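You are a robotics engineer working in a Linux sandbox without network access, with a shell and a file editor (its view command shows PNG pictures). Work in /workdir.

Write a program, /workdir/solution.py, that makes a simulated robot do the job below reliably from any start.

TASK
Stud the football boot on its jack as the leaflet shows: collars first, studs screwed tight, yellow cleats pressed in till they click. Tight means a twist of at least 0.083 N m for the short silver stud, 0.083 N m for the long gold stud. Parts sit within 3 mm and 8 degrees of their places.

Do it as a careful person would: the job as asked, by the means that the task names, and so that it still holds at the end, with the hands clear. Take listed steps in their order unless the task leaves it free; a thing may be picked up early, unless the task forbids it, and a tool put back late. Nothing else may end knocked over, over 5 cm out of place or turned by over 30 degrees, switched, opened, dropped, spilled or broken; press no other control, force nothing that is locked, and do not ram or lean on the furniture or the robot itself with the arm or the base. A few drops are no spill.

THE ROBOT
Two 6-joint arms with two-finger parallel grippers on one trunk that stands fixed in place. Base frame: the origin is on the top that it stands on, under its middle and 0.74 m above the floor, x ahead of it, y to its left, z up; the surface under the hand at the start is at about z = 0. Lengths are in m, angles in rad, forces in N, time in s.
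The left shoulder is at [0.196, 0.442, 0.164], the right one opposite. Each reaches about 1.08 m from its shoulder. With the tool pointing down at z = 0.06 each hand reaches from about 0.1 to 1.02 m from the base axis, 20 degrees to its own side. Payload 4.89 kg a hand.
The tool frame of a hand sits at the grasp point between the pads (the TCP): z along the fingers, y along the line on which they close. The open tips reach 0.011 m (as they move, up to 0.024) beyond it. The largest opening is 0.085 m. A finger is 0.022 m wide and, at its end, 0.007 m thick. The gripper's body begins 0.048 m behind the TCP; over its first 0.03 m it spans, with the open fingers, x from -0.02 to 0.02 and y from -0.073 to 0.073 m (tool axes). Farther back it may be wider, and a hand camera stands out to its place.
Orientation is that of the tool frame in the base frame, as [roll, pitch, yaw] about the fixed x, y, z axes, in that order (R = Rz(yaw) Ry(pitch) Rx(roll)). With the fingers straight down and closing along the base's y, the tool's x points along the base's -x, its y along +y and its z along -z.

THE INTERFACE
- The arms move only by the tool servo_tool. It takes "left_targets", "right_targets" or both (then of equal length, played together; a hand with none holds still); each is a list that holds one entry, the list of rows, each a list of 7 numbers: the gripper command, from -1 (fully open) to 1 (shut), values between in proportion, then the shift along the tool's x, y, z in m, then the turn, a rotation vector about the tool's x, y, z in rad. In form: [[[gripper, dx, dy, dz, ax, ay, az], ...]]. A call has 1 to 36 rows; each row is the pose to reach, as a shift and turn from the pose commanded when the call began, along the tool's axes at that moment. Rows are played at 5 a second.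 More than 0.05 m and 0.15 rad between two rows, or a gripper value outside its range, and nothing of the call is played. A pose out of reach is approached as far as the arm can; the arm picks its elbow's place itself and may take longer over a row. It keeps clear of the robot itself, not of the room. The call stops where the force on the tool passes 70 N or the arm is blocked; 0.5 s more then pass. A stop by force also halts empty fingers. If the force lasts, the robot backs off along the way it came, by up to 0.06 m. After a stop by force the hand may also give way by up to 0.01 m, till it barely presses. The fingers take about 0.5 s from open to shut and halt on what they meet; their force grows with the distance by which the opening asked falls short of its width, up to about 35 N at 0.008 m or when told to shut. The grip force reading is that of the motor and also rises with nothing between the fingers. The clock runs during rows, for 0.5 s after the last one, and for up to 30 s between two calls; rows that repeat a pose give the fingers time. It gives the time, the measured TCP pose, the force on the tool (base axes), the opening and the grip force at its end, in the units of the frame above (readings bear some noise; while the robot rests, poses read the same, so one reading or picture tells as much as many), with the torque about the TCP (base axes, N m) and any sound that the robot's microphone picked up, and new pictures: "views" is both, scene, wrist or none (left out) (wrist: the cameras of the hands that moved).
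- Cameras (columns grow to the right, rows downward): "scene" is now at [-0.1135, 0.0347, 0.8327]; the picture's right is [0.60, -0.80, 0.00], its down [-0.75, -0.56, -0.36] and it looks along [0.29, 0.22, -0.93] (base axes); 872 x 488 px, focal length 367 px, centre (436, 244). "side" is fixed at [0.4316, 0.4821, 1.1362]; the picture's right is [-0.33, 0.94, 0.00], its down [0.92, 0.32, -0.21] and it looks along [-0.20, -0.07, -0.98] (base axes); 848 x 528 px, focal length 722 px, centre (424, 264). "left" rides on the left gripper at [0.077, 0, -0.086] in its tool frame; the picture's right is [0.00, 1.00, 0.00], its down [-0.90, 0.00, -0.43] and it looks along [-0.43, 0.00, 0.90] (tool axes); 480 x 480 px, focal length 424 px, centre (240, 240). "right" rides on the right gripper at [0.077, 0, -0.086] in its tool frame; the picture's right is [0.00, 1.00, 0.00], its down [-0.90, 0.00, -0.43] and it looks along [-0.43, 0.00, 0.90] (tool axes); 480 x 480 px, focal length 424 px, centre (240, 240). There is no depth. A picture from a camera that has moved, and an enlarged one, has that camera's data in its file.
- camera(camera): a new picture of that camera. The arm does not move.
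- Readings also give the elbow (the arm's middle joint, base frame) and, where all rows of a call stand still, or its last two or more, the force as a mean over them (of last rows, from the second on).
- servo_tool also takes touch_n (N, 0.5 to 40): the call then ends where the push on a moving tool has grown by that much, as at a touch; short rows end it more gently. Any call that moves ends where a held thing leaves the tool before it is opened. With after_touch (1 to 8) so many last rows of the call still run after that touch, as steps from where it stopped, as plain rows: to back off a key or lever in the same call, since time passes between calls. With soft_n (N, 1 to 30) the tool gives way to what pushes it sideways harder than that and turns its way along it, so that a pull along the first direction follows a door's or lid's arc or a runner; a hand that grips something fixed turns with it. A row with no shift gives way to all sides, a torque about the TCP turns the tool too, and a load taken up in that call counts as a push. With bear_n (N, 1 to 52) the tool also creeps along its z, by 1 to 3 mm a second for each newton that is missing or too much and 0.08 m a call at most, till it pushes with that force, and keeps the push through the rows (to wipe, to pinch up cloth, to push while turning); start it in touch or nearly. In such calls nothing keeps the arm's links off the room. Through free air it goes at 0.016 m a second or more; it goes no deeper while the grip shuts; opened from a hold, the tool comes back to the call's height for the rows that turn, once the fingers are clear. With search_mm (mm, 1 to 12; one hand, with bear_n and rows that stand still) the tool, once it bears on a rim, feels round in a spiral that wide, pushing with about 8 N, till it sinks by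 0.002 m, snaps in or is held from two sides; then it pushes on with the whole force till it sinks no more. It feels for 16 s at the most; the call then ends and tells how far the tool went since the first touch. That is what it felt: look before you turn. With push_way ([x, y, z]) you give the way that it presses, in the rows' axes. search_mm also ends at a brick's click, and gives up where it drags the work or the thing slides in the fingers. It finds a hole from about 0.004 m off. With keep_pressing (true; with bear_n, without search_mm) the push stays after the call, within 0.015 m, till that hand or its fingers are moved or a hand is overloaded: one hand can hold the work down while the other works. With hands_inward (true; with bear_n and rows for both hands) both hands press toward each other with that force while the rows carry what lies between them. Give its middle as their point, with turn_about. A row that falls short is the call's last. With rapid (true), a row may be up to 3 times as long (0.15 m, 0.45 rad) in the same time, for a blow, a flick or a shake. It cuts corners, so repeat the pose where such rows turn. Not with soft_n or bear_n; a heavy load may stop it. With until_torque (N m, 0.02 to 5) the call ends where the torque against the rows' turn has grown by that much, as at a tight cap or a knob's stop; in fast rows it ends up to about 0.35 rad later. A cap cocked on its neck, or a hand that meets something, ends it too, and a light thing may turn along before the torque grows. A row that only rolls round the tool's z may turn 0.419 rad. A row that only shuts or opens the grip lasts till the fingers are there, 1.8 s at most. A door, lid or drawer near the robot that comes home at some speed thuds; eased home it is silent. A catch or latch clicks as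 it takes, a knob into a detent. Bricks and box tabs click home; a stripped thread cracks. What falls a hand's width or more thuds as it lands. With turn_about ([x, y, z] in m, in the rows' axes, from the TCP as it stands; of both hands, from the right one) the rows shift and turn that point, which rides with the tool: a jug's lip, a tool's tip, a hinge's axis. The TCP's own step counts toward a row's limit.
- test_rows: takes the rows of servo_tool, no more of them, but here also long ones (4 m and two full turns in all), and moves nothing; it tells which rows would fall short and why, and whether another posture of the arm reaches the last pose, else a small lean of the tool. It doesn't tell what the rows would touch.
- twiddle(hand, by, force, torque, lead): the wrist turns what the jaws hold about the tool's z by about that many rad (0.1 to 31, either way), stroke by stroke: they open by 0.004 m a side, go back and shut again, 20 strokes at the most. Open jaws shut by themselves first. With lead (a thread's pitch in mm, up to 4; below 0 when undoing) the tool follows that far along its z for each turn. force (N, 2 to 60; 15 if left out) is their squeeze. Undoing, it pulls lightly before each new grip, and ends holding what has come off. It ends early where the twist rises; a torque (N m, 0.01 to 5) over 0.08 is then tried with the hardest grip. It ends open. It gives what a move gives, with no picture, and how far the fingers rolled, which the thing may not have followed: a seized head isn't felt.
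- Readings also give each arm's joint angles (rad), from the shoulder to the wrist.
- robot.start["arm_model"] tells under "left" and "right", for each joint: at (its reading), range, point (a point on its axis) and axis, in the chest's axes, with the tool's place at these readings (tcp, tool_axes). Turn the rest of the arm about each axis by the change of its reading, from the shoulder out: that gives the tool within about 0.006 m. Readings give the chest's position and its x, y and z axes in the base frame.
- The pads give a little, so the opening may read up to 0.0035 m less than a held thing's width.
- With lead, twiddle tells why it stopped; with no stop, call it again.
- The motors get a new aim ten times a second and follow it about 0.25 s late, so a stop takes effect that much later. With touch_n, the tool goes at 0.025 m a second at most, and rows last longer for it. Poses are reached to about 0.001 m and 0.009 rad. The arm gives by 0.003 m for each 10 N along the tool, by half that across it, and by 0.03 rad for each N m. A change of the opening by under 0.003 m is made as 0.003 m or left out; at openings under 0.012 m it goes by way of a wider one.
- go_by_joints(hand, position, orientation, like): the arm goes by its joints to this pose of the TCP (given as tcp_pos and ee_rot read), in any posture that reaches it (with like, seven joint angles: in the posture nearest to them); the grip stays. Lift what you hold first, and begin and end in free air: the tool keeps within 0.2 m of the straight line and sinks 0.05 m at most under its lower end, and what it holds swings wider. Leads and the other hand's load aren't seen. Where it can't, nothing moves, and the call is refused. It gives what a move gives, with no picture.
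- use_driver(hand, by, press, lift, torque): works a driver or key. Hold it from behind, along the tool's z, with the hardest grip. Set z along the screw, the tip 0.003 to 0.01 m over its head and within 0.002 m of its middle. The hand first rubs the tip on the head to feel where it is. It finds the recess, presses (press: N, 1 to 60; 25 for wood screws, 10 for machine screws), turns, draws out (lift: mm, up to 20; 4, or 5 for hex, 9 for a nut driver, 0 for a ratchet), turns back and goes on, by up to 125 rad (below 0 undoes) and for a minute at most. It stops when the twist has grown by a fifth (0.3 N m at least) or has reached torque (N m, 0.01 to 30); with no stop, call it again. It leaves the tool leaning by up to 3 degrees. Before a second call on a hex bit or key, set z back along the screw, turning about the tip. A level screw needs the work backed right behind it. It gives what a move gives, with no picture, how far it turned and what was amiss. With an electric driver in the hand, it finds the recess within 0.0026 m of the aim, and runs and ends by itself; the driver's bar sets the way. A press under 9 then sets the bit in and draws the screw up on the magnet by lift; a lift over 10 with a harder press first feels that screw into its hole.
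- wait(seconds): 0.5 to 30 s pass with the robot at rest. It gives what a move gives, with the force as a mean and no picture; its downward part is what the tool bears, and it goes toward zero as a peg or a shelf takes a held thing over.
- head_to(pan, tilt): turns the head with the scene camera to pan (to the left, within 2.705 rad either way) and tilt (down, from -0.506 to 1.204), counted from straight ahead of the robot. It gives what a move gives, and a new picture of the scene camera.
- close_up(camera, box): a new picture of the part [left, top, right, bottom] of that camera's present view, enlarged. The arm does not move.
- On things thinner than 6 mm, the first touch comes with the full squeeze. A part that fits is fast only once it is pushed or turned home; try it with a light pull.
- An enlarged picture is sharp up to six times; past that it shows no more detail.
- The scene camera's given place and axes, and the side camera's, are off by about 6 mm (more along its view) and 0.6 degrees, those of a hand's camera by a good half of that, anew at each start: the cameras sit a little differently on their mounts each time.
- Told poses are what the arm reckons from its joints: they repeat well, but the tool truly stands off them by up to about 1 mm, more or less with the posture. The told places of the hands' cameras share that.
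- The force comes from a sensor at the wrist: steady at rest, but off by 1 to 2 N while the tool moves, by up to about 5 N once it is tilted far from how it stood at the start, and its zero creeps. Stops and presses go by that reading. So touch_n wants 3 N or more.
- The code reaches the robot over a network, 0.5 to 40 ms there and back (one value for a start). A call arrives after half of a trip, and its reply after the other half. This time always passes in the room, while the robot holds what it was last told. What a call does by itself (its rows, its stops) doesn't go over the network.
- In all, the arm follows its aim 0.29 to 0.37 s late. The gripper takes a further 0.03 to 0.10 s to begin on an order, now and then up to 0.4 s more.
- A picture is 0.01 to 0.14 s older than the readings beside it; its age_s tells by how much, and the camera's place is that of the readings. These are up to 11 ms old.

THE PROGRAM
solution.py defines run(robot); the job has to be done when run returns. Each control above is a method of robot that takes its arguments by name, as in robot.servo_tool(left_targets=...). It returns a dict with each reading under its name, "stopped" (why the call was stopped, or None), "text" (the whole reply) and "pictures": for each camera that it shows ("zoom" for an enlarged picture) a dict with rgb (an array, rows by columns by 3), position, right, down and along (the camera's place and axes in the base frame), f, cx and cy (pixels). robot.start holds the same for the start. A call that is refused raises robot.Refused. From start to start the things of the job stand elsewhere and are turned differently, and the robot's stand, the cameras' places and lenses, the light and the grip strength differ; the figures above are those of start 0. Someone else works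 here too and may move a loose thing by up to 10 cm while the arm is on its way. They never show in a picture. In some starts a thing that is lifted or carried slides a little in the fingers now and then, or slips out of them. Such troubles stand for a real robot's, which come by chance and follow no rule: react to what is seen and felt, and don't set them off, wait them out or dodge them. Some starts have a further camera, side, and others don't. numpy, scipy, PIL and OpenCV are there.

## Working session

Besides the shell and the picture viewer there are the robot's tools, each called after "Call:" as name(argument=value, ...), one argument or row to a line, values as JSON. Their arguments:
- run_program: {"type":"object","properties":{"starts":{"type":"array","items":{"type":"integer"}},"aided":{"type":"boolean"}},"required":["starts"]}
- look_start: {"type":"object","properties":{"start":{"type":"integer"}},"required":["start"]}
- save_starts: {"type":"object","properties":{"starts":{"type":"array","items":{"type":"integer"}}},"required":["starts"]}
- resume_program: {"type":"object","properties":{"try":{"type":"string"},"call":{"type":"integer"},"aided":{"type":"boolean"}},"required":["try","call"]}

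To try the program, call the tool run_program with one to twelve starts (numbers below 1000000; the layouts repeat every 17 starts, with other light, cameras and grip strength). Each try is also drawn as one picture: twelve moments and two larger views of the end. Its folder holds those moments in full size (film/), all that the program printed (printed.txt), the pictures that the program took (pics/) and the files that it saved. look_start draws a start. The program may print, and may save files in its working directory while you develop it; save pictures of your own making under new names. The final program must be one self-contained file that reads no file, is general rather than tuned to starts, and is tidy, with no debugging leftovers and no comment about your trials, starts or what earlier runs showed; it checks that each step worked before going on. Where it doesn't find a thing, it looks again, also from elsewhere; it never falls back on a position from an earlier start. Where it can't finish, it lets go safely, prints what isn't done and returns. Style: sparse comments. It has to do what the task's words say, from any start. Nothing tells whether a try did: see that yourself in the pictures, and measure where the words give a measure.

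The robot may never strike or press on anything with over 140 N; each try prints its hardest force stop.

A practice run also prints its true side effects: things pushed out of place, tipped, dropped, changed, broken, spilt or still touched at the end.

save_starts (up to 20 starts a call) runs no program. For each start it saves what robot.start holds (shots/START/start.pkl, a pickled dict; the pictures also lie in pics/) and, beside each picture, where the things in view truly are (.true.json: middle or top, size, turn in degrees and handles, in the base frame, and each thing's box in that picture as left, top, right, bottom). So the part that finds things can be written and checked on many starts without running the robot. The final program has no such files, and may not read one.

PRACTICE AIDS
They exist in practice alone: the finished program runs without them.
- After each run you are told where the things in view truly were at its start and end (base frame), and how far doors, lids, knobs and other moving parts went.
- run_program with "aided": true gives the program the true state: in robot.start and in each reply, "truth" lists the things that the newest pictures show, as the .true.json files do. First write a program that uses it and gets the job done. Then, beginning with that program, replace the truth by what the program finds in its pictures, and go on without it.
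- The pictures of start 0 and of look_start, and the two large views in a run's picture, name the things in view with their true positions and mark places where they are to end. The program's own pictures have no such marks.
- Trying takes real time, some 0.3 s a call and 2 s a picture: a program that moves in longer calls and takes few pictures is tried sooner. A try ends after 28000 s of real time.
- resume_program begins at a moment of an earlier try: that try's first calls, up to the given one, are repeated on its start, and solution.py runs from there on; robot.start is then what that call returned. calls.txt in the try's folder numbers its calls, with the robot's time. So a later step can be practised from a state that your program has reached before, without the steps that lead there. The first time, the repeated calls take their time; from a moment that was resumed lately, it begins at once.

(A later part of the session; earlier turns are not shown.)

```bash
cd /workdir && cat lib/e_fixtures.py lib/f_hand.py lib/g_survey.py
```

```text
# ---------------------------------------------------------------- fixtures
# Sizes in mm, in each fixture's own frame, which lies on the bench.

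HOLDER_TOP, TRAY_TOP, PEG_TOP, SOLE, INSERT_TOP = 16, 8, 16, 118, 122.1
HOLES = [(x, y, HOLDER_TOP) for x in (-60, 0) for y in (-50, 0, 50)]
HOLDER_SLOTS = [(60, y, HOLDER_TOP) for y in (-25, 25)]
PEGS = [(x, y, PEG_TOP) for x in (-30, 30) for y in (-50, 0, 50)]
FRONT = [(-20.2, -86, SOLE), (22.8, -86, SOLE), (-26.2, -36.2, SOLE), (26.2, -36.2, SOLE)]
HEEL = [(-17.1, 74.2, SOLE), (17.1, 74.2, SOLE)]
SOLE_SLOTS = [(3.2, -116.3, SOLE), (0.9, -61.2, SOLE)]
# Sections of the boot from toe to heel: y, the sole's two edges, the lowest point.
LAST = np.array([(-136, 0, 9, 100), (-130, -9, 18, 88), (-120, -18, 25, 80), (-100, -29.5, 34.5, 70),
                 (-80, -37.5, 39.5, 64), (-60, -42, 42, 56), (-40, -42.5, 40.5, 49), (-20, -38, 34.5, 43),
                 (0, -33, 25.5, 37), (20, -30.5, 25, 37), (60, -30, 27.5, 38), (80, -27, 26, 38),
                 (100, -20.5, 20.5, 40), (110, -13, 13, 42), (115.5, -3, 3, 44)])
BENCH = ((-0.05, 0.75), (-0.65, 0.75))
LEAFLET_HEIGHT, LEAFLET_DEPTH = 0.265, 0.193

HOLDER_RIM = Outline([oblong(180, 160, HOLDER_TOP)], 3, signed=False)
HOLDER_MARKS = Outline([ring(2.8, 0, 10) + p for p in HOLES] + [oblong(13, 5, 0) + p for p in HOLDER_SLOTS], 2)
TRAY_RIM = Outline([oblong(120, 160, TRAY_TOP)], 3, signed=False)
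TRAY_MARKS = Outline([ring(3.5, 1, 10)[::-1] + (x, y, TRAY_TOP) for x in (-53, 53) for y in (-73, 73)], 2)
BOOT_RIM = Outline([[(b, y, SOLE) for y, _, b, _ in LAST] + [(a, y, SOLE) for y, a, _, _ in LAST[::-1]]], 3, signed=False)
BOOT_MARKS = Outline([ring(2.4, INSERT_TOP - SOLE, 10) + p for p in FRONT + HEEL] + [oblong(13, 5, 0) + p for p in SOLE_SLOTS], 2)
FIXTURES = ((HOLDER_RIM, HOLDER_MARKS), (TRAY_RIM, TRAY_MARKS), (BOOT_RIM, BOOT_MARKS))


def holder_blocks(T):
    return [Block(box((-90, 90), (-80, 80), (0, HOLDER_TOP)), T)]


def tray_blocks(T):
    pegs = [Block(drum(r, 0, z), T @ pose((x * MM, y * MM, 0))) for x, y, _ in PEGS for r, z in ((7, PEG_TOP), (3.5, 21))]
    return [Block(box((-60, 60), (-80, 80), (0, TRAY_TOP)), T), *pegs]


def boot_blocks(T):
    def section(y, a, b, low):
        waist, inset = 0.4 * SOLE + 0.6 * low, 0.2 * (b - a)
        return [(a, y, SOLE), (b, y, SOLE), (a - 1, y, waist), (b + 1, y, waist), (a + inset, y, low), (b - inset, y, low)]

    upper = [Block(np.vstack([section(*s) for s in LAST[i:j]]) * MM, T) for i, j in ((0, 4), (3, 8), (7, 10), (9, 15))]
    bolts = [Block(drum(9, 0, 19), T @ pose((x * MM, y * MM, 0))) for x in (-35, 35) for y in (-30, 97)]
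    return [*upper, *bolts, Block(box((-51, 51), (-45, 108), (0, 11)), T),
            Block(drum(25, 0, 45), T @ pose((0, 55 * MM, 0)))]


# ------------------------------------------------------------------- hands

OPEN, RISE = 0.085, 0.012
MOUNT = pose((0.077, 0, -0.086), turn(-0.4445 * Y) @ turn(90 * DEG * Z))
PARK = {'left': pose((0.36, 0.7, 0.52), down(0.5)), 'right': pose((0.36, -0.7, 0.52), down(-0.5))}
PARKED = {name: idle_blocks(name, T) for name, T in PARK.items()}


def pad_strips(inner, root, length):
    """The edges of the grey strips on the finger pads, as the hand's camera sees them."""
    outer = inner + 5.08
    strip = np.array([(11, outer, root + 0.8 * length), (11, outer, root), (11, inner, root), (11, inner, root + length)])
    return [strip, strip[::-1] * [1, -1, 1]]


def find_mount(pictures):
    """The camera's pose on the hand, from pictures of the two open fingers and of the shut ones."""
    left, right, closed = (View(v.rgb, MOUNT, v.f, v.centre) for v in pictures)
    backs = [[(7.5, y + 1.4, 17), (7.5, y - 1.4, 17)] for y in (-9.1, 9.1)]
    wide, shut, ends = (Outline(lines, 0.25, closed=False) for lines in (
        pad_strips(44.3, -26.3, 34), pad_strips(0.77, -13.3, 14) + 2 * backs, backs))
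    sights, middle = [(wide, left), (wide, right)], shut.points.mean(0)
    small, fits = closed.around(middle, 0.026, 0.2 * MM), []
    found = search(shut, [pose(unit(middle - small.eye) * k * MM) for k in range(-16, 17, 2)], small, 65)
    for (_, T, shift), roll in itertools.product(found, (-0.015, 0, 0.015)):
        T = shifted(T, small.T[:3, :2] @ shift * small.depth(apply(T, middle)) / small.f) @ pose(R=turn(roll * Z))
        T = refine([(shut, closed)], T, [3 * MM] * 3 + [0] * 3, reaches=(6, 4))
        T = refine([*sights, (shut, closed)], T, [3 * MM] * 3 + [0.01] * 3, reaches=(20, 12, 8, 5))
        T = refine(sights, T, [MM, MM, 0] + [0.005] * 3, reaches=(4, 3, 2))
        T = refine([(ends, closed)], T, [0, 0, 3 * MM, 0, 0, 0], reaches=(12, 6, 3))
        fits.append((min(match(shape, T, view) for shape, view in (*sights, (ends, closed))), inverse(T) @ MOUNT))
    return max(fits, key=lambda fit: fit[0])


class Hand:
    def __init__(self, robot, name):
        self.robot, self.name, self.reading = robot, name, robot.start
        self.aim, self.opening, self.mount = self.at(), OPEN, MOUNT
        self.part = self.hold = self.source = None

    def read(self, key):
        return np.array(self.reading[f'{self.name}_{key}'], float)

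    def width(self):
        return float(self.read('gripper_width').clip(0, OPEN))

    def at(self):
        return pose(self.read('tcp_pos'), Rotation.from_euler('xyz', self.read('ee_rot')).as_matrix())

    def play(self, poses, openings=None, **options):
        """Plays poses as rows; tells whether the touch or torque asked for ended them."""
        steps = list(zip(poses, openings or [self.opening] * len(poses)))
        while steps:
            count = next((i for i, (T, _) in enumerate(steps[:36]) if gap(self.aim, T)[1] > 2.9), 36)
            rows = [[1 - 2 * opening / OPEN, *D[:3, 3], *turn_of(D[:3, :3])]
                    for T, opening in steps[:count] for D in [inverse(self.aim) @ T]]
            try:
                self.reading = self.robot.servo_tool(**{f'{self.name}_targets': [np.array(rows).tolist()]}, **options)
            except self.robot.Refused as refusal:
                raise Trouble(str(refusal)) from refusal
            (self.aim, self.opening), steps = steps[:count][-1], steps[count:]
            stopped = self.reading['stopped'] or ('out of reach' in self.reading['text'] and 'the arm fell short')
            if stopped:
                self.aim = self.at()
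                if 'asked' not in stopped:
                    raise Trouble(stopped)
            if self.part and self.empty():
                raise Trouble('a part slipped out')
            if stopped:
                return True
        return False

    def miss(self):
        """How far the tool is from its aim, where 1 is as far as it may be at rest in free air."""
        return max(np.divide(gap(self.aim, self.at()), (1.6 * MM, 0.015)))

    def move(self, poses):
        self.play([*poses, poses[-1]])
        if self.miss() > 1:
            self.play([self.aim] * 2)
        if (miss := self.miss()) > 1.2:
            self.aim = self.at()
            note('resync', miss)
        if miss > 3:
            raise Trouble('the arm was held up')

    def go(self, T, step=0.04):
        self.move(line(self.aim, T, step))

    def feel(self, T):
        """Goes slowly to a pose; tells whether something stopped it."""
        start, way = self.aim, (T - self.aim)[:3, 3]
        touched = self.play([*line(start, T, 4 * MM), T], touch_n=7)
        if touched:
            self.aim = between(start, T, (self.aim - start)[:3, 3] @ way / (way @ way))
        return touched

    def bear(self, T):
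        """Aims at a pose that may lie beyond a stop, and gives the upward force on the hand."""
        self.play([*line(self.aim, T, 4 * MM), T, T])
        return self.read('mean force')[2]

    def push(self, force, level):
        """Goes down in small steps till the upward force is this much or the aim is at this level."""
        while self.aim[2, 3] > level and self.read('mean force')[2] < force and not self.clicked():
            self.bear(shifted(self.aim, -1.7 * MM * Z))

    def clicked(self):
        return any(sound in str(self.reading.get('heard')) for sound in ('snap', 'click'))

    def tug(self):
        """Whether what the fingers hold resists a light pull."""
        rest = shifted(self.aim, (self.at() - self.aim)[2, 3] * Z)
        pulled = self.bear(shifted(rest, 3.5 * MM * Z))
        return self.bear(rest) - pulled > 4

    def twist(self):
        """The torque about the vertical at rest, as a mean of some readings."""
        readings = []
        for _ in range(3):
            self.play([self.aim])
            readings.append(self.read('ft_torque')[2])
        return np.mean(readings)

    def grip(self, opening):
        self.play([self.aim] * 3, [opening] * 3)

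    def roll(self, angle, **options):
        """Rolls the tool about its own axis; tells whether a torque stopped it."""
        angles = np.linspace(0, angle, int(abs(angle) / 0.4) + 2)
        stopped = self.play(rolled(self.aim, [*angles[1:], angle]), **options)
        if stopped:
            self.play([self.aim] * 4)
            self.aim = self.at()
        return stopped

    def lift(self):
        self.go(shifted(self.aim, RISE * Z), 6 * MM)

    def clasp(self, width):
        self.play([self.aim] * 5, [width + 3 * MM] * 2 + [0] * 3)

    def empty(self):
        return self.width() < 3 * MM

    def look(self, box=None):
        """A picture of the hand's camera, or an enlarged part of it."""
        if box is None:
            reply = self.robot.camera(camera=self.name)
        else:
            reply = self.robot.close_up(camera=self.name, box=[float(b) for b in box])
        picture, T = next(iter(reply['pictures'].values())), self.at()
        return View(np.ascontiguousarray(picture['rgb']), T @ self.mount, picture['f'],
                    (picture['cx'] - 0.5, picture['cy'] - 0.5), finger_blocks(T, self.width()))

    def zoom(self, points, border):
        """An enlarged picture that shows these points with a border round them."""
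        view, points = View(None, self.at() @ self.mount, 423.83, (240, 240)), np.atleast_2d(points)
        uv = view.project(points)
        half = np.clip(np.ptp(uv, axis=0).max() / 2 + border * view.f / view.depth(points).min(), 40, 240)
        middle = np.clip((uv.min(0) + uv.max(0)) / 2, half, 480 - half)
        return self.look(np.rint([*(middle - half), *(middle + half)]))

    def calibrate(self):
        self.grip(0)
        closed = self.look((160, 265, 320, 425))
        self.grip(OPEN)
        quality, mount = find_mount([self.look((0, 275, 170, 445)), self.look((310, 275, 480, 445)), closed])
        if quality > 0.6:
            self.mount = mount

    def balls(self):
        """The gripper and what it holds, as balls in the tool frame."""
        balls = gripper_balls(self.width())
        if self.part is None:
            return balls
        corners = apply(self.hold, self.part.kind.shape.corners[::5])
        return np.vstack([balls, np.c_[corners, np.full(len(corners), 2 * MM)]])


# ------------------------------------------------------------------ survey

def ground(x_range, y_range, step, z=0.0):
    x, y = np.meshgrid(np.arange(*x_range, step), np.arange(*y_range, step), indexing='ij')
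    return np.float32(np.dstack([x, y, np.full(x.shape, z)]))


def visible(view, grid, screens=(), stride=5):
    """Which points of a grid the view shows, judged coarsely and with a margin."""
    coarse = grid[::stride, ::stride]
    seen = view.sees(coarse.reshape(-1, 3), 3, screens).reshape(coarse.shape[:2])
    seen = ndimage.binary_erosion(seen, border_value=1)
    return seen[np.ix_(*[np.minimum((np.arange(n) + stride // 2) // stride, m - 1) for n, m in zip(grid.shape, seen.shape)])]


def mosaic(views, grid, measure, screens=()):
    """A measure of the pictures laid on a grid, as a mean over the views that show each point."""
    total, count = 0, 0
    for view in views:
        seen = visible(view, grid, screens)[..., None]
        total, count = total + measure(sample(view.rgb, view.project(grid))) * seen, count + seen
    return total / np.float32(np.maximum(count, 1))


def edge_ways(rgb):
    """Edges as complex numbers: twice their angle, and a strength of 0 to 1."""
    du, dv = gradients(rgb)
    doubled = ((dv + 1j * du) ** 2).sum(-1, keepdims=True)
    return doubled / (abs(doubled) + 0.02 * np.sqrt(abs(doubled)) + 1e-9)


def find_fixture(views, rim, details):
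    """The pose of a fixture from the rim of its top face, and how well that shows."""
    step = 2 * MM
    grid = ground(*BENCH, step, rim.points[0, 2])
    field = fft.fft2(ndimage.gaussian_filter(mosaic(views, grid, edge_ways)[..., 0], 1.3))
    found = []
    for yaw in np.arange(0, 360, 3) * DEG:
        R, template = turn(yaw * Z), np.zeros(field.shape, np.complex64)
        np.add.at(template, tuple(np.rint(rim.points @ R.T / step).astype(int).T[:2]),
                  -(rim.tangents @ R.T @ [1, 1j, 0]) ** 2)
        score = fft.ifft2(field * fft.fft2(template).conj()).real
        found.append((score.max(), pose(grid.reshape(-1, 3)[score.argmax()] * [1, 1, 0], R)))
    starts, fits = [], []
    for _, T in sorted(found, key=lambda f: -f[0]):
        if len(starts) < 5 and all(d > 0.02 or a > 0.3 for d, a in (gap(T, P) for P in starts)):
            starts.append(T)
            near = [v for v in views if v.sees(apply(T, rim.points[::10])).mean() > 0.6]
            sights = [(shape, view) for view in near for shape in (rim, details)]
            T = refine(sights[::2], T, [5 * MM, 5 * MM, 0, 0, 0, 0.05], reaches=(4, 3))
            T = refine(sights, T, [3 * MM, 3 * MM, 0, 0, 0, 0.02], reaches=(3, 2))
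            T = refine(sights[1::2], T, [MM, MM, 0, 0, 0, 0.005], reaches=(2, 2))
            fits.append((np.mean([match(shape, T, view) for shape, view in sights] or 0), T))
    return max(fits, key=lambda fit: fit[0])


def relief(view, others):
    """Points on the edges in a picture, placed in space by two neighbouring views."""
    def detail(v):
        grey = tones(v.rgb, 0.8)[..., 0]
        return grey - cv2.GaussianBlur(grey, (0, 0), 2.4)

    def patch(image):
        return cv2.GaussianBlur(image, (0, 0), 2.0)[v, u]

    mine, theirs = detail(view), [detail(other) for other in others]
    v, u = np.nonzero((abs(mine) > 0.025) & (np.indices(mine.shape).sum(0) % 2 == 0))
    corners, top, energy = np.float32([[0, 0], [479, 0], [0, 479], [479, 479]]), view.eye[2], patch(mine * mine)
    levels = top - 1 / np.linspace(1 / (top + 0.03), 1 / (top - 0.3), 80)
    cost = np.zeros((len(levels), len(u)), np.float32)
    for (k, z), (other, image) in itertools.product(enumerate(levels), zip(others, theirs)):
        H = cv2.getPerspectiveTransform(corners, np.float32(other.project(view.on_level(corners, z))))
        warped = cv2.warpPerspective(image, H, mine.shape, flags=cv2.INTER_LINEAR | cv2.WARP_INVERSE_MAP)
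        cost[k] += patch((mine - warped) ** 2) / (energy + patch(warped * warped) + 1e-5) / len(others)
    k = cost[1:-1].argmin(0) + 1
    low, best, high = (cost[k + d, np.arange(len(k))] for d in (-1, 0, 1))
    rival = np.where(abs(np.arange(len(levels))[:, None] - k) > 3, cost, 9).min(0)
    k = k + np.clip(0.5 * (low - high) / np.maximum(low + high - 2 * best, 1e-6), -0.5, 0.5)
    points = view.on_level(np.c_[u, v], np.interp(k, np.arange(len(levels)), levels)[:, None])
    points = points[(best < 0.15) & (rival > 2 * best + 0.08)]
    return points[view.sees(points)]


def clumps(points, cell, least):
    """Groups of points that hang together."""
    if len(points) < least:
        return []
    index = np.int32((points - points.min(0)) / cell)
    count = np.zeros(index.max(0) + 1, int)
    np.add.at(count, tuple(index.T), 1)
    labels = ndimage.label(count >= 3, np.ones((3, 3, 3)))[0][tuple(index.T)]
    return [points[labels == k] for k in np.flatnonzero(np.bincount(labels) >= least) if k]


def leaflet_block(points):
    """The tent whose front face runs through most of these points."""
    trios = points[np.random.default_rng(0).integers(len(points), size=(150, 3))]
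    normals = unit(np.cross(trios[:, 1] - trios[:, 0], trios[:, 2] - trios[:, 0]) + 1e-12)
    face = points[max((abs((points - a) @ n) < 3 * MM for a, n in zip(trios[:, 0], normals)), key=np.sum)]
    middle = face.mean(0)
    normal = np.linalg.eigh(np.cov(face.T))[1][:, 0]
    normal *= np.sign(normal[2])
    if not 0.15 < normal[2] < 0.6:
        return None
    T = pose(middle * [1, 1, 0], turn(np.arctan2(normal[1], normal[0]) * Z))
    face = apply(inverse(T), points[abs((points - middle) @ normal) < 6 * MM])
    slope, top = normal[2] / norm(normal[:2]), max(LEAFLET_HEIGHT, np.quantile(face[:, 2], 0.99))
    ridge = slope * (middle[2] - top)
    section = [(slope * middle[2], 0), (ridge, top), (min(slope * middle[2] - LEAFLET_DEPTH, ridge), 0)]
    return Block([(x, y, z) for x, z in section for y in np.quantile(face[:, 1], (0.002, 0.998))], T, 3 * MM)


def other_things(clouds, known):
    """Blocks for whatever else stands on the bench and for the wall, and low skirts that may take in a part."""
    def outside(points, blocks):
        return points[np.min([b.distance(points) for b in blocks], 0) > 0.012]

    clouds = [outside(cloud[cloud[:, 2] > 0.012], known) for cloud in clouds]
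    tall = [c for c in clumps(np.vstack([cloud[cloud[:, 2] > 0.05] for cloud in clouds]), 0.025, 200)
            if np.ptp(c[:, :2], axis=0).max() > 0.1]
    tents = [tent for tent in map(leaflet_block, tall) if tent]
    wall = max([tent.high[0] for tent in tents] or [BENCH[0][1]]) / MM
    tents.append(Block(box((wall, wall + 300), (-1500, 1500), (0, 1500))))
    clouds = [outside(cloud, tents) for cloud in clouds]
    agreed = [cloud[cKDTree(np.vstack(clouds[:i] + clouds[i + 1:])).query(cloud)[0] < 4 * MM]
              for i, cloud in enumerate(clouds)]
    things = [c for c in clumps(np.vstack(agreed), 0.012, 25)
              if np.quantile(c[:, 2], 0.7) > 0.019 and (np.ptp(c[:, :2], axis=0).max() > 0.035 or c[:, 2].max() > 0.045)]
    cores = [c[c[:, 2] > 0.025] for c in things]
    return tents + [Heap(c, 5 * MM) for c in cores if len(c) > 8], [Heap(c, 2 * MM) for c in things]


def fence(y, side):
    """A block for what may stand beyond the part of the bench that was surveyed."""
    return Block([(x, y + far, z) for x, z in ((0.13, 0), (0.25, 0.28), (1, 0.28), (1, 0)) for far in (0, side)])


def part_signs(rgb):
    """How much each place looks like a small bright-edged, a yellow or a red thing."""
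    du, dv = gradients(rgb)
    a, b, c = (cv2.GaussianBlur((p * q).sum(-1), (0, 0), 4.5) for p, q in ((du, du), (du, dv), (dv, dv)))
    _, red, yellow = tones(rgb, 3.0).transpose(2, 0, 1)
    red, yellow = (image - cv2.blur(image, (61, 61)) for image in (red, yellow))
    return np.dstack([np.sqrt(abs((a + c) / 2 - np.hypot((a - c) / 2, b))), yellow - red.clip(0), red])
```

```bash
cd /workdir && cat lib/h_bench.py lib/i_plans.py lib/j_moves.py
```

```text
# ------------------------------------------------------------------- bench

HOLE = Outline([ring(2.8, 0)], 0.4)
SLOT = Outline([oblong(13, 5, 0)], 0.4)
BORE = Outline([ring(2.65, INSERT_TOP - SOLE)], 0.4)


class Seat:
    """A place for a part, and the mark that shows where it is."""

    def __init__(self, fixture, point, kinds, mark, below=None):
        self.T, self.kinds, self.mark, self.below = fixture @ pose(np.array(point) * MM), kinds, mark, below
        self.yaws = np.arange(0, 360, 180 if CLEAT in kinds else 15) * DEG
        self.fast, self.turned = False, 0.0

    def poses(self):
        return rolled(self.T, self.yaws)


class Bench:
    """What is known of the things on the bench."""

    def __init__(self, holder, tray, boot):
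        self.holder, self.tray, self.boot = holder, tray, boot
        self.parts, self.others, self.skirts, self.blanks = [], [], [], []
        plate, pegs, last = holder_blocks(holder), tray_blocks(tray), boot_blocks(boot)
        self.fixtures, self.upper = [*plate, *pegs, *last], last[:4]
        self.tops = [*plate, pegs[0], *pegs[1::2], last[-2], *self.upper]
        self.inserts = [Block(drum(4.6, 0, 4.1) + np.array(p) * MM, boot) for p in FRONT + HEEL]
        self.stands = ([Seat(holder, p, (SILVER, GOLD), HOLE) for p in HOLES]
                       + [Seat(holder, p, (CLEAT,), SLOT) for p in HOLDER_SLOTS])
        collars = [Seat(boot, p, (COLLAR,), BORE) for p in FRONT + HEEL]
        studs = [Seat(boot, p + 7 * Z, (SILVER if p in FRONT else GOLD,), BORE, below)
                 for p, below in zip(FRONT + HEEL, collars)]
        self.seats = collars + studs + [Seat(boot, p, (CLEAT,), SLOT) for p in SOLE_SLOTS]

    def screens(self, without=None):
        return [*TRUNK, *self.fixtures, *self.inserts, *self.others,
                *[part.block() for part in self.parts if part is not without]]

    def blocks(self, without=None):
        return self.screens(without) + self.skirts

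    def add(self, part):
        self.parts.append(part)
        rest = [skirt.points[norm((skirt.points - part.middle())[:, :2], axis=1) > 0.02] for skirt in self.skirts]
        self.skirts = [Heap(points, 2 * MM) for points in rest if len(points) > 8]

    def below(self, points):
        """The points let down on the top under each."""
        levels = np.zeros(points.shape[:-1])
        for top in self.tops:
            z, near = top.high[2], ((points > top.low) & (points < top.high))[..., :2].all(-1)
            over = np.array(near & (points[..., 2] > z - 0.02))
            over[over] = top.distance(points[over] * [1, 1, 0] + (z - MM) * Z) < 0
            levels = np.where(over, np.maximum(levels, z), levels)
        return points * [1, 1, 0] + levels[..., None] * Z

    def free_points(self, part):
        """Points on and round the holder where a part can be laid."""
        grid = np.r_[-0.2, -0.15, -0.065:0.07:0.043, 0.15, 0.2]
        points = self.below(apply(self.holder, np.array([(x, y, 0.02) for x in grid for y in grid])))
        balls = np.c_[points + 0.03 * Z, np.full(len(points), 0.026)][:, None].repeat(PAD_BALLS + 1, 1)
        free = (room(self.blocks(part), balls)[0] > 0) & (points[:, 0] > 0.12) & (points[:, 2] < 0.02)
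        return [p for p in points[free] if all(norm(seat.T[:3, 3] - p) > 0.015 for seat in self.stands)]

    def on(self, seat):
        return next((part for part in self.parts if part.seat is seat), None)

    def vacant(self, seat, without=None):
        return all(part is without or part.seat is not None and part.seat is not seat
                   or norm(part.middle() - seat.T[:3, 3]) > 0.022 for part in self.parts)

    def missing(self):
        return [kind for kind in KINDS if sum(part.kind is kind for part in self.parts) < kind.count]

    def spots(self, views):
        """Places that may hold a part, as (likelihood, point, kinds)."""
        found = []
        sole = np.r_[np.min([b.low for b in self.upper], 0), np.max([b.high for b in self.upper], 0)]
        for grid, screens in ((ground(*BENCH, 1.25 * MM, 0.02), self.others + self.upper),
                              (ground(sole[[0, 3]], sole[[1, 4]], 1.25 * MM, SOLE * MM), [])):
            grid = np.float32(self.below(grid) + 6 * MM * Z)
            signs = mosaic(views, grid, part_signs, screens)
            for sign, kinds, usual in zip(signs.transpose(2, 0, 1), ((SILVER, GOLD), (GOLD, CLEAT), (COLLAR,)),
                                          (0.08, 0.15, 0.3)):
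                peaks = (sign == ndimage.maximum_filter(sign, 11)) & (sign > 0.2 * usual)
                points, likelihood = grid[peaks].astype(float), sign[peaks] / usual
                for skirt in self.skirts:
                    likelihood[skirt.distance(points) < 0] *= 0.6
                if kinds[0] is not COLLAR:
                    likelihood *= np.where(points[:, 2] > 0.01, 0.55, 1)
                    likelihood /= np.maximum(norm(points - self.holder[:3, 3], axis=1) / 0.35, 1) ** 2
                found += [(s, p, kinds) for s, p in zip(likelihood, points) if screens or p[2] > 0.1]
        return found

    def identify(self, view, spot):
        """The part that a picture shows at a spot, if any."""
        fits = []
        for kind in KINDS:
            seats = [seat for seat in self.stands + self.seats
                     if kind in seat.kinds and kind is not COLLAR and norm(seat.T[:3, 3] - spot) < 0.02]
            for seat in (None, *seats):
                poses = [kind.laid(R, self.below(spot)) for R in kind.rests]
                if seat:
                    poses = [shifted(T, 3 * MM * Z * bool(seat.below)) for T in seat.poses()[:4]]
                part = Part(kind, locate(kind.shape, poses, view, 0.002 if seat else 0.011, kind.spread)[1], seat)
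                if part.shows(view) and (seat or kind not in STUDS or part.like_stud(view)):
                    fits.append((evidence(kind.shape, part.T, view.around(spot, 0.035, 0.3 * MM)) * (1.2 if seat else 1), part))
        if not fits:
            return None
        part = max(fits, key=lambda fit: fit[0])[1]
        rise = self.below(part.middle())[2] - self.below(spot)[2]
        if part.seat is None:
            part.T = pose(view.on_level(view.project(part.T[:3, 3]), part.T[2, 3] + rise), part.T[:3, :3])
        return part

    def floor(self, part):
        """The level that the fingertips have to stay above at a part."""
        lowest = part.T[2, 3] if part.seat else apply(part.T, part.kind.shape.corners)[:, 2].min()
        return max(lowest, self.below(part.middle())[2])


# ------------------------------------------------------------------ grasps

CLEAR, PLAY, STANDOFF = 1.3 * MM, 8 * MM, 45 * MM
TILTS = np.arange(-50, 66, 5) * DEG
Goal = namedtuple('Goal', 'T floor seat cost', defaults=[0])
Plan = namedtuple('Plan', 'cost hand grasp width')


def holds(part, floor, jaw, goal, tilts):
    """Tool poses in the part's frame, with the pads on its core and above the top both here and at its goal."""
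    kind, span, found = part.kind, part.kind.shape.corners @ jaw, []
    core = kind.core if part.T[2, 2] > -0.5 else kind.core.max() - kind.core
    centre, half, sideways = core.mean() * Z, np.ptp(core) / 2, (np.ptp(span) + PLAY) / 2 + 7 * MM
    centre = centre + jaw * ((span.min() + span.max()) / 2 - centre @ jaw)
    depth, slide = (a.ravel() * MM for a in np.meshgrid(np.arange(0, 9, 0.25), np.arange(-10, 10.1, 0.5)))
    x, tipping = unit(np.cross(goal.T[2, :3], jaw) + 1e-9), part.T[2, :3] @ goal.T[2, :3] < 0.7
    drop = 1.5 * MM if not tipping else max(0.7 * kind.depth, 5 * MM) if goal.seat else 7 * MM
    for tilt in tilts:
        R = np.c_[x, jaw, np.cross(x, jaw)] @ turn(tilt * Y)
        if R[:, 2] @ part.T[2, :3] > -0.4 or tipping and goal.seat and tilt > 0.55:
            continue
        tips = centre + depth[:, None] * R[:, 2] + slide[:, None] * R[:, 0]
        here, there = (tips @ T[2, :3] + T[2, 3] - level - CLEAR - abs(T[2, :3] @ R[:, :2]) @ (11 * MM, sideways)
                       for T, level in ((part.T, floor), goal[:2]))
        cover = np.minimum(depth - half * abs(R[2, 2]), 11 * MM - abs(slide) - half * abs(R[2, 0]))
        cost = (2 * np.exp(-cover / (3 * MM)) + 0.2 * np.exp(-here.clip(0) / MM) + (there.clip(None, 0) / drop) ** 2
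                + 30 * abs(slide) + 2 * tilt ** 2 * (not tipping))
        cost[(here < 0) | (there < -drop) | (cover < MM)] = np.inf
        best = cost.argmin()
        if cost[best] < np.inf:
            found.append((cost[best], pose(tips[best] - tip_of(np.ptp(span)) * R[:, 2], R)))
    return found


def way_costs(name, tools, opening, blocks):
    """How awkward it is to come in to each tool pose and to leave it; infinite where there is no room."""
    balls = gripper_balls(opening)
    balls[PAD_BALLS:, 3] += 2.5 * MM
    costs = np.where(joint_room(joints(name, tools)) > 0, 3 * (tools[:, 1, 3] * MIRROR[name][1] - 0.15).clip(0), np.inf)
    for up, out, weight in ((0, 0, 1), (0, STANDOFF, 0.2), (RISE, STANDOFF, 0.2), (0, 0.02, 0.1), (RISE, 0, 0.1)):
        left = np.flatnonzero(costs < np.inf)
        if left.size:
            poses = tools[left]
            poses[:, :3, 3] += up * Z - out * poses[:, :3, 2]
            least, crowding = arm_room(name, poses, balls, blocks)
            costs[left] += np.where(least > 0.7 * MM, weight * crowding, np.inf)
    return costs


def view_costs(tools, point, blocks):
    """A cost for each tool pose at whose approach the camera can't see the point."""
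    eyes = np.array([(back(T, STANDOFF) @ MOUNT)[:3, 3] for T in tools])
    return 2.0 * np.any([block.hides(eyes, point) for block in blocks if block.high[2] > point[2] + 0.02], 0)


def release_pose(goal, grasp, opening):
    """The tool's pose for a goal, raised as far as the fingertips need, and by how much."""
    tool = goal.T @ grasp
    lowest = (apply(tool, gripper_balls(opening)[:PAD_BALLS, :3])[:, 2]).min()
    lift = max(goal.floor + CLEAR - lowest, 0)
    return shifted(tool, lift * Z), lift


def rough_jaws(part, step):
    """Lines every so many degrees from a lying part's axis on which it can be taken anyhow, in its own frame."""
    start = np.arctan2(part.T[1, 2], part.T[0, 2])
    return [part.T[:3, :3].T @ turn((start + yaw * DEG) * Z) @ turn(lean * DEG * Y)[:, 0]
            for yaw in range(0, 360, step) for lean in (0, -10, 10)]


def probes(tool):
    """The pose, and poses beside it, first those toward and away from the camera."""
    across = unit(tool[:3, 1] * [1, 1, 0])
    steps = ((0, 0), (1, 0), (-1, 0), (0, 1), (0, -1), (2, 0), (-2, 0), (1, 1), (-1, -1), (1, -1), (-1, 1), (3, 0), (-3, 0))
    return [shifted(tool, 1.3 * MM * (u * np.cross(Z, across) + v * across)) for u, v in steps]


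# ------------------------------------------------------ moving and looking

SWEEPS = np.array([0.42, 0.16, -0.1, -0.36])


class Worker:
    """Both hands, and what they know of the bench."""

    def __init__(self, robot):
        self.hands, self.bench = [Hand(robot, name) for name in ('right', 'left')], None
        self.lost, self.shunned, self.trying, self.troubles = [], [], None, 0
        self.chance = np.random.default_rng(0)

    def other(self, hand):
        return self.hands[hand is self.hands[0]]

    def blocks(self, hand, without=None):
        """What a hand has to keep clear of, with the other one parked."""
        if self.bench:
            known = self.bench.blocks(without or hand.part)
        else:
            wall = max(0.63, hand.aim[0, 3] + 0.2) / MM
            known = [*TRUNK, Block(box((100, 900), (-900, 900), (0, 270))), Block(box((wall, 999), (-900, 900), (0, 1500)))]
        return [TABLE, *known, *PARKED[self.other(hand).name]]

    def reach(self, hand, T, blocks):
        def way(A, B):
            return route(hand.name, A, B, hand.balls(), blocks)

        if poses := way(hand.aim, T):
            return hand.move(poses)
        for via in (PARK[hand.name], *[pose((0.36, T[1, 3], 0.4), down(yaw)) for yaw in (0, 1.5, -1.5, 3)]):
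            if arm_room(hand.name, [via], hand.balls(), blocks)[0] > 0.02 and (
                    last := way(via, T)) and (first := way(hand.aim, via)):
                return hand.move(first + last)
        raise Trouble('no free way')

    def park(self, hand):
        other = self.other(hand)
        if gap(hand.aim, PARK[hand.name])[0] > 0.01:
            self.reach(hand, PARK[hand.name], self.blocks(hand) + idle_blocks(other.name, other.aim))

    def travel(self, hand, T, opening=None):
        self.park(self.other(hand))
        if opening is not None and abs(opening - hand.opening) > MM:
            hand.grip(opening)
        self.reach(hand, T, self.blocks(hand))

    def effort(self, hand, tools, haste=1.0):
        """A cost for each tool pose, for the way to it and for being like one that went wrong before."""
        distance, angle = gap(hand.aim, np.array(tools))
        failures = [gap(T, np.array(tools)) for name, T in self.shunned if name == hand.name]
        return haste * (0.6 * distance + 0.12 * angle) + sum(2.0 * (d < 0.03) * (a < 0.3) for d, a in failures)

    def wide(self, hand):
        view, other = hand.look(), self.other(hand)
        view.screens += [*arm_blocks(hand.name, hand.aim), *arm_blocks(other.name, other.aim), *TRUNK]
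        return view

    def sweep(self, ys, xs=(0.2, 0.39), neighbours=2):
        """Pictures from high over these strips of the bench, each with its neighbours from a step aside."""
        views = []
        for k, y in enumerate(ys):
            hand = self.hands[int(y > 0)]
            for x in xs[::(-1) ** k]:
                R = down(0, (22 if x < 0.3 else 7) * DEG)
                T = pose(np.array([x, y, 0.58]) - R @ MOUNT[:3, 3], R)
                self.travel(hand, T, OPEN)
                if hand.mount is MOUNT:
                    hand.calibrate()
                views.append(self.wide(hand))
                for step in (np.sign(0.3 - x) * X, -np.sign(y) * Y)[:neighbours]:
                    hand.go(shifted(T, 0.06 * step))
                    views.append(self.wide(hand))
        return views

    def survey(self):
        """Finds the fixtures and whatever else stands on the bench, and gives the pictures."""
        self.park(self.hands[0])
        self.park(self.hands[1])
        views = self.sweep(SWEEPS + self.chance.uniform(-0.06, 0.06) * bool(self.troubles))
        fits = [find_fixture(views[::3], *shapes) for shapes in FIXTURES]
        note('fixtures', *[float(q) for q, _ in fits])
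        if min(quality for quality, _ in fits) < 0.6:
            self.troubles += 5
            raise Trouble('the holder, the tray or the boot was not found')
        bench = Bench(*[T for _, T in fits])
        ys = [T[1, 3] for _, T in fits]
        if min(ys) - 0.24 < min(SWEEPS):
            views += self.sweep([min(ys) - 0.3])
        clouds = [relief(views[i], views[i + 1:i + 3]) for i in range(0, len(views), 3)]
        bench.others, bench.skirts = other_things(clouds, [*TRUNK, *bench.fixtures])
        bench.others += [fence(min(ys) - 0.42, -1), fence(max(ys) + 0.42, 1)]
        self.bench = bench
        return [view for i, view in enumerate(views) if i % 3 != 1]

    def overlook(self, point, distance=0.26):
        """Brings a camera to where it has a clear view of a point, and gives its hand."""
        options, rim = [], point + ring(0.012, 0.003, 6)
        screens = [b for b in self.bench.screens() if b.high[2] > point[2] + 0.02]
        for hand in self.hands:
            poses = [hand.aim]
            for yaw, tilt, far in itertools.product(range(-135, 181, 45), (25, 8, -10, 45, 60), (0, 0.14)):
                R = down(yaw * DEG, tilt * DEG)
                poses.append(pose(point - R @ (MOUNT[:3, 3] + (distance + far) * MOUNT[:3, 2]), R))
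            for T in itertools.compress(poses, arm_room(hand.name, poses, hand.balls(), self.blocks(hand))[0] > 0.02):
                camera = T @ MOUNT
                ray = point - camera[:3, 3]
                u, v, depth = ray @ camera[:3, :3]
                if 0.7 < depth / distance < 1.7 and abs(u) < 0.4 * depth and -0.4 < v / depth < 0.02:
                    hidden = np.any([b.hides(rim, camera[:3, 3]) for b in screens], 0).mean()
                    cost = 4 * hidden + (norm(ray[:2]) / ray[2]) ** 2 + 2 * depth + 0.1 * (T is not hand.aim)
                    options.append((cost + self.effort(hand, [T])[0], hand, T))
        if not options:
            raise Trouble('a place is out of sight')
        _, hand, T = min(options, key=lambda option: option[0])
        if T is not hand.aim:
            self.travel(hand, T)
        return hand

    def inspect(self, spot):
        hand = self.overlook(spot)
        view = hand.zoom(spot, 0.035)
        view.screens += self.bench.screens()
        part = self.bench.identify(view, spot)
        known = part and any(norm(p.middle() - part.middle()) < 7 * MM for p in self.bench.parts)
        if part and not known and part.kind in self.bench.missing():
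            self.bench.add(part)
            note('found', part.kind.name[:7], part.middle() / MM, 'lean', np.arccos(part.T[2, 2]) / DEG, bool(part.seat))
        else:
            self.bench.blanks.append(spot)

    def hunt(self, views, most):
        """Inspects the likeliest spots in these pictures till no part is missing."""
        bench = self.bench
        spots = bench.spots(views)
        for _ in range(most):
            here = self.hands[0].aim if gap(self.hands[0].aim, PARK['right'])[0] > 0.01 else self.hands[1].aim
            spots = [(s, p, kinds) for s, p, kinds in spots if set(kinds) & set(bench.missing())
                     and all(norm(part.middle() - p) > 0.013 for part in bench.parts)]
            if not spots:
                break
            spot = max(spots, key=lambda s: min(s[0], 0.9) * 0.5 ** sum(norm(b - s[1]) < 0.01 for b in bench.blanks)
                       / (1 + norm((s[1] - here[:3, 3])[:2])))[1]
            spots = [s for s in spots if norm(s[1] - spot) > 0.008]
            try:
                self.inspect(spot)
            except Trouble:
                bench.blanks.append(spot)
```

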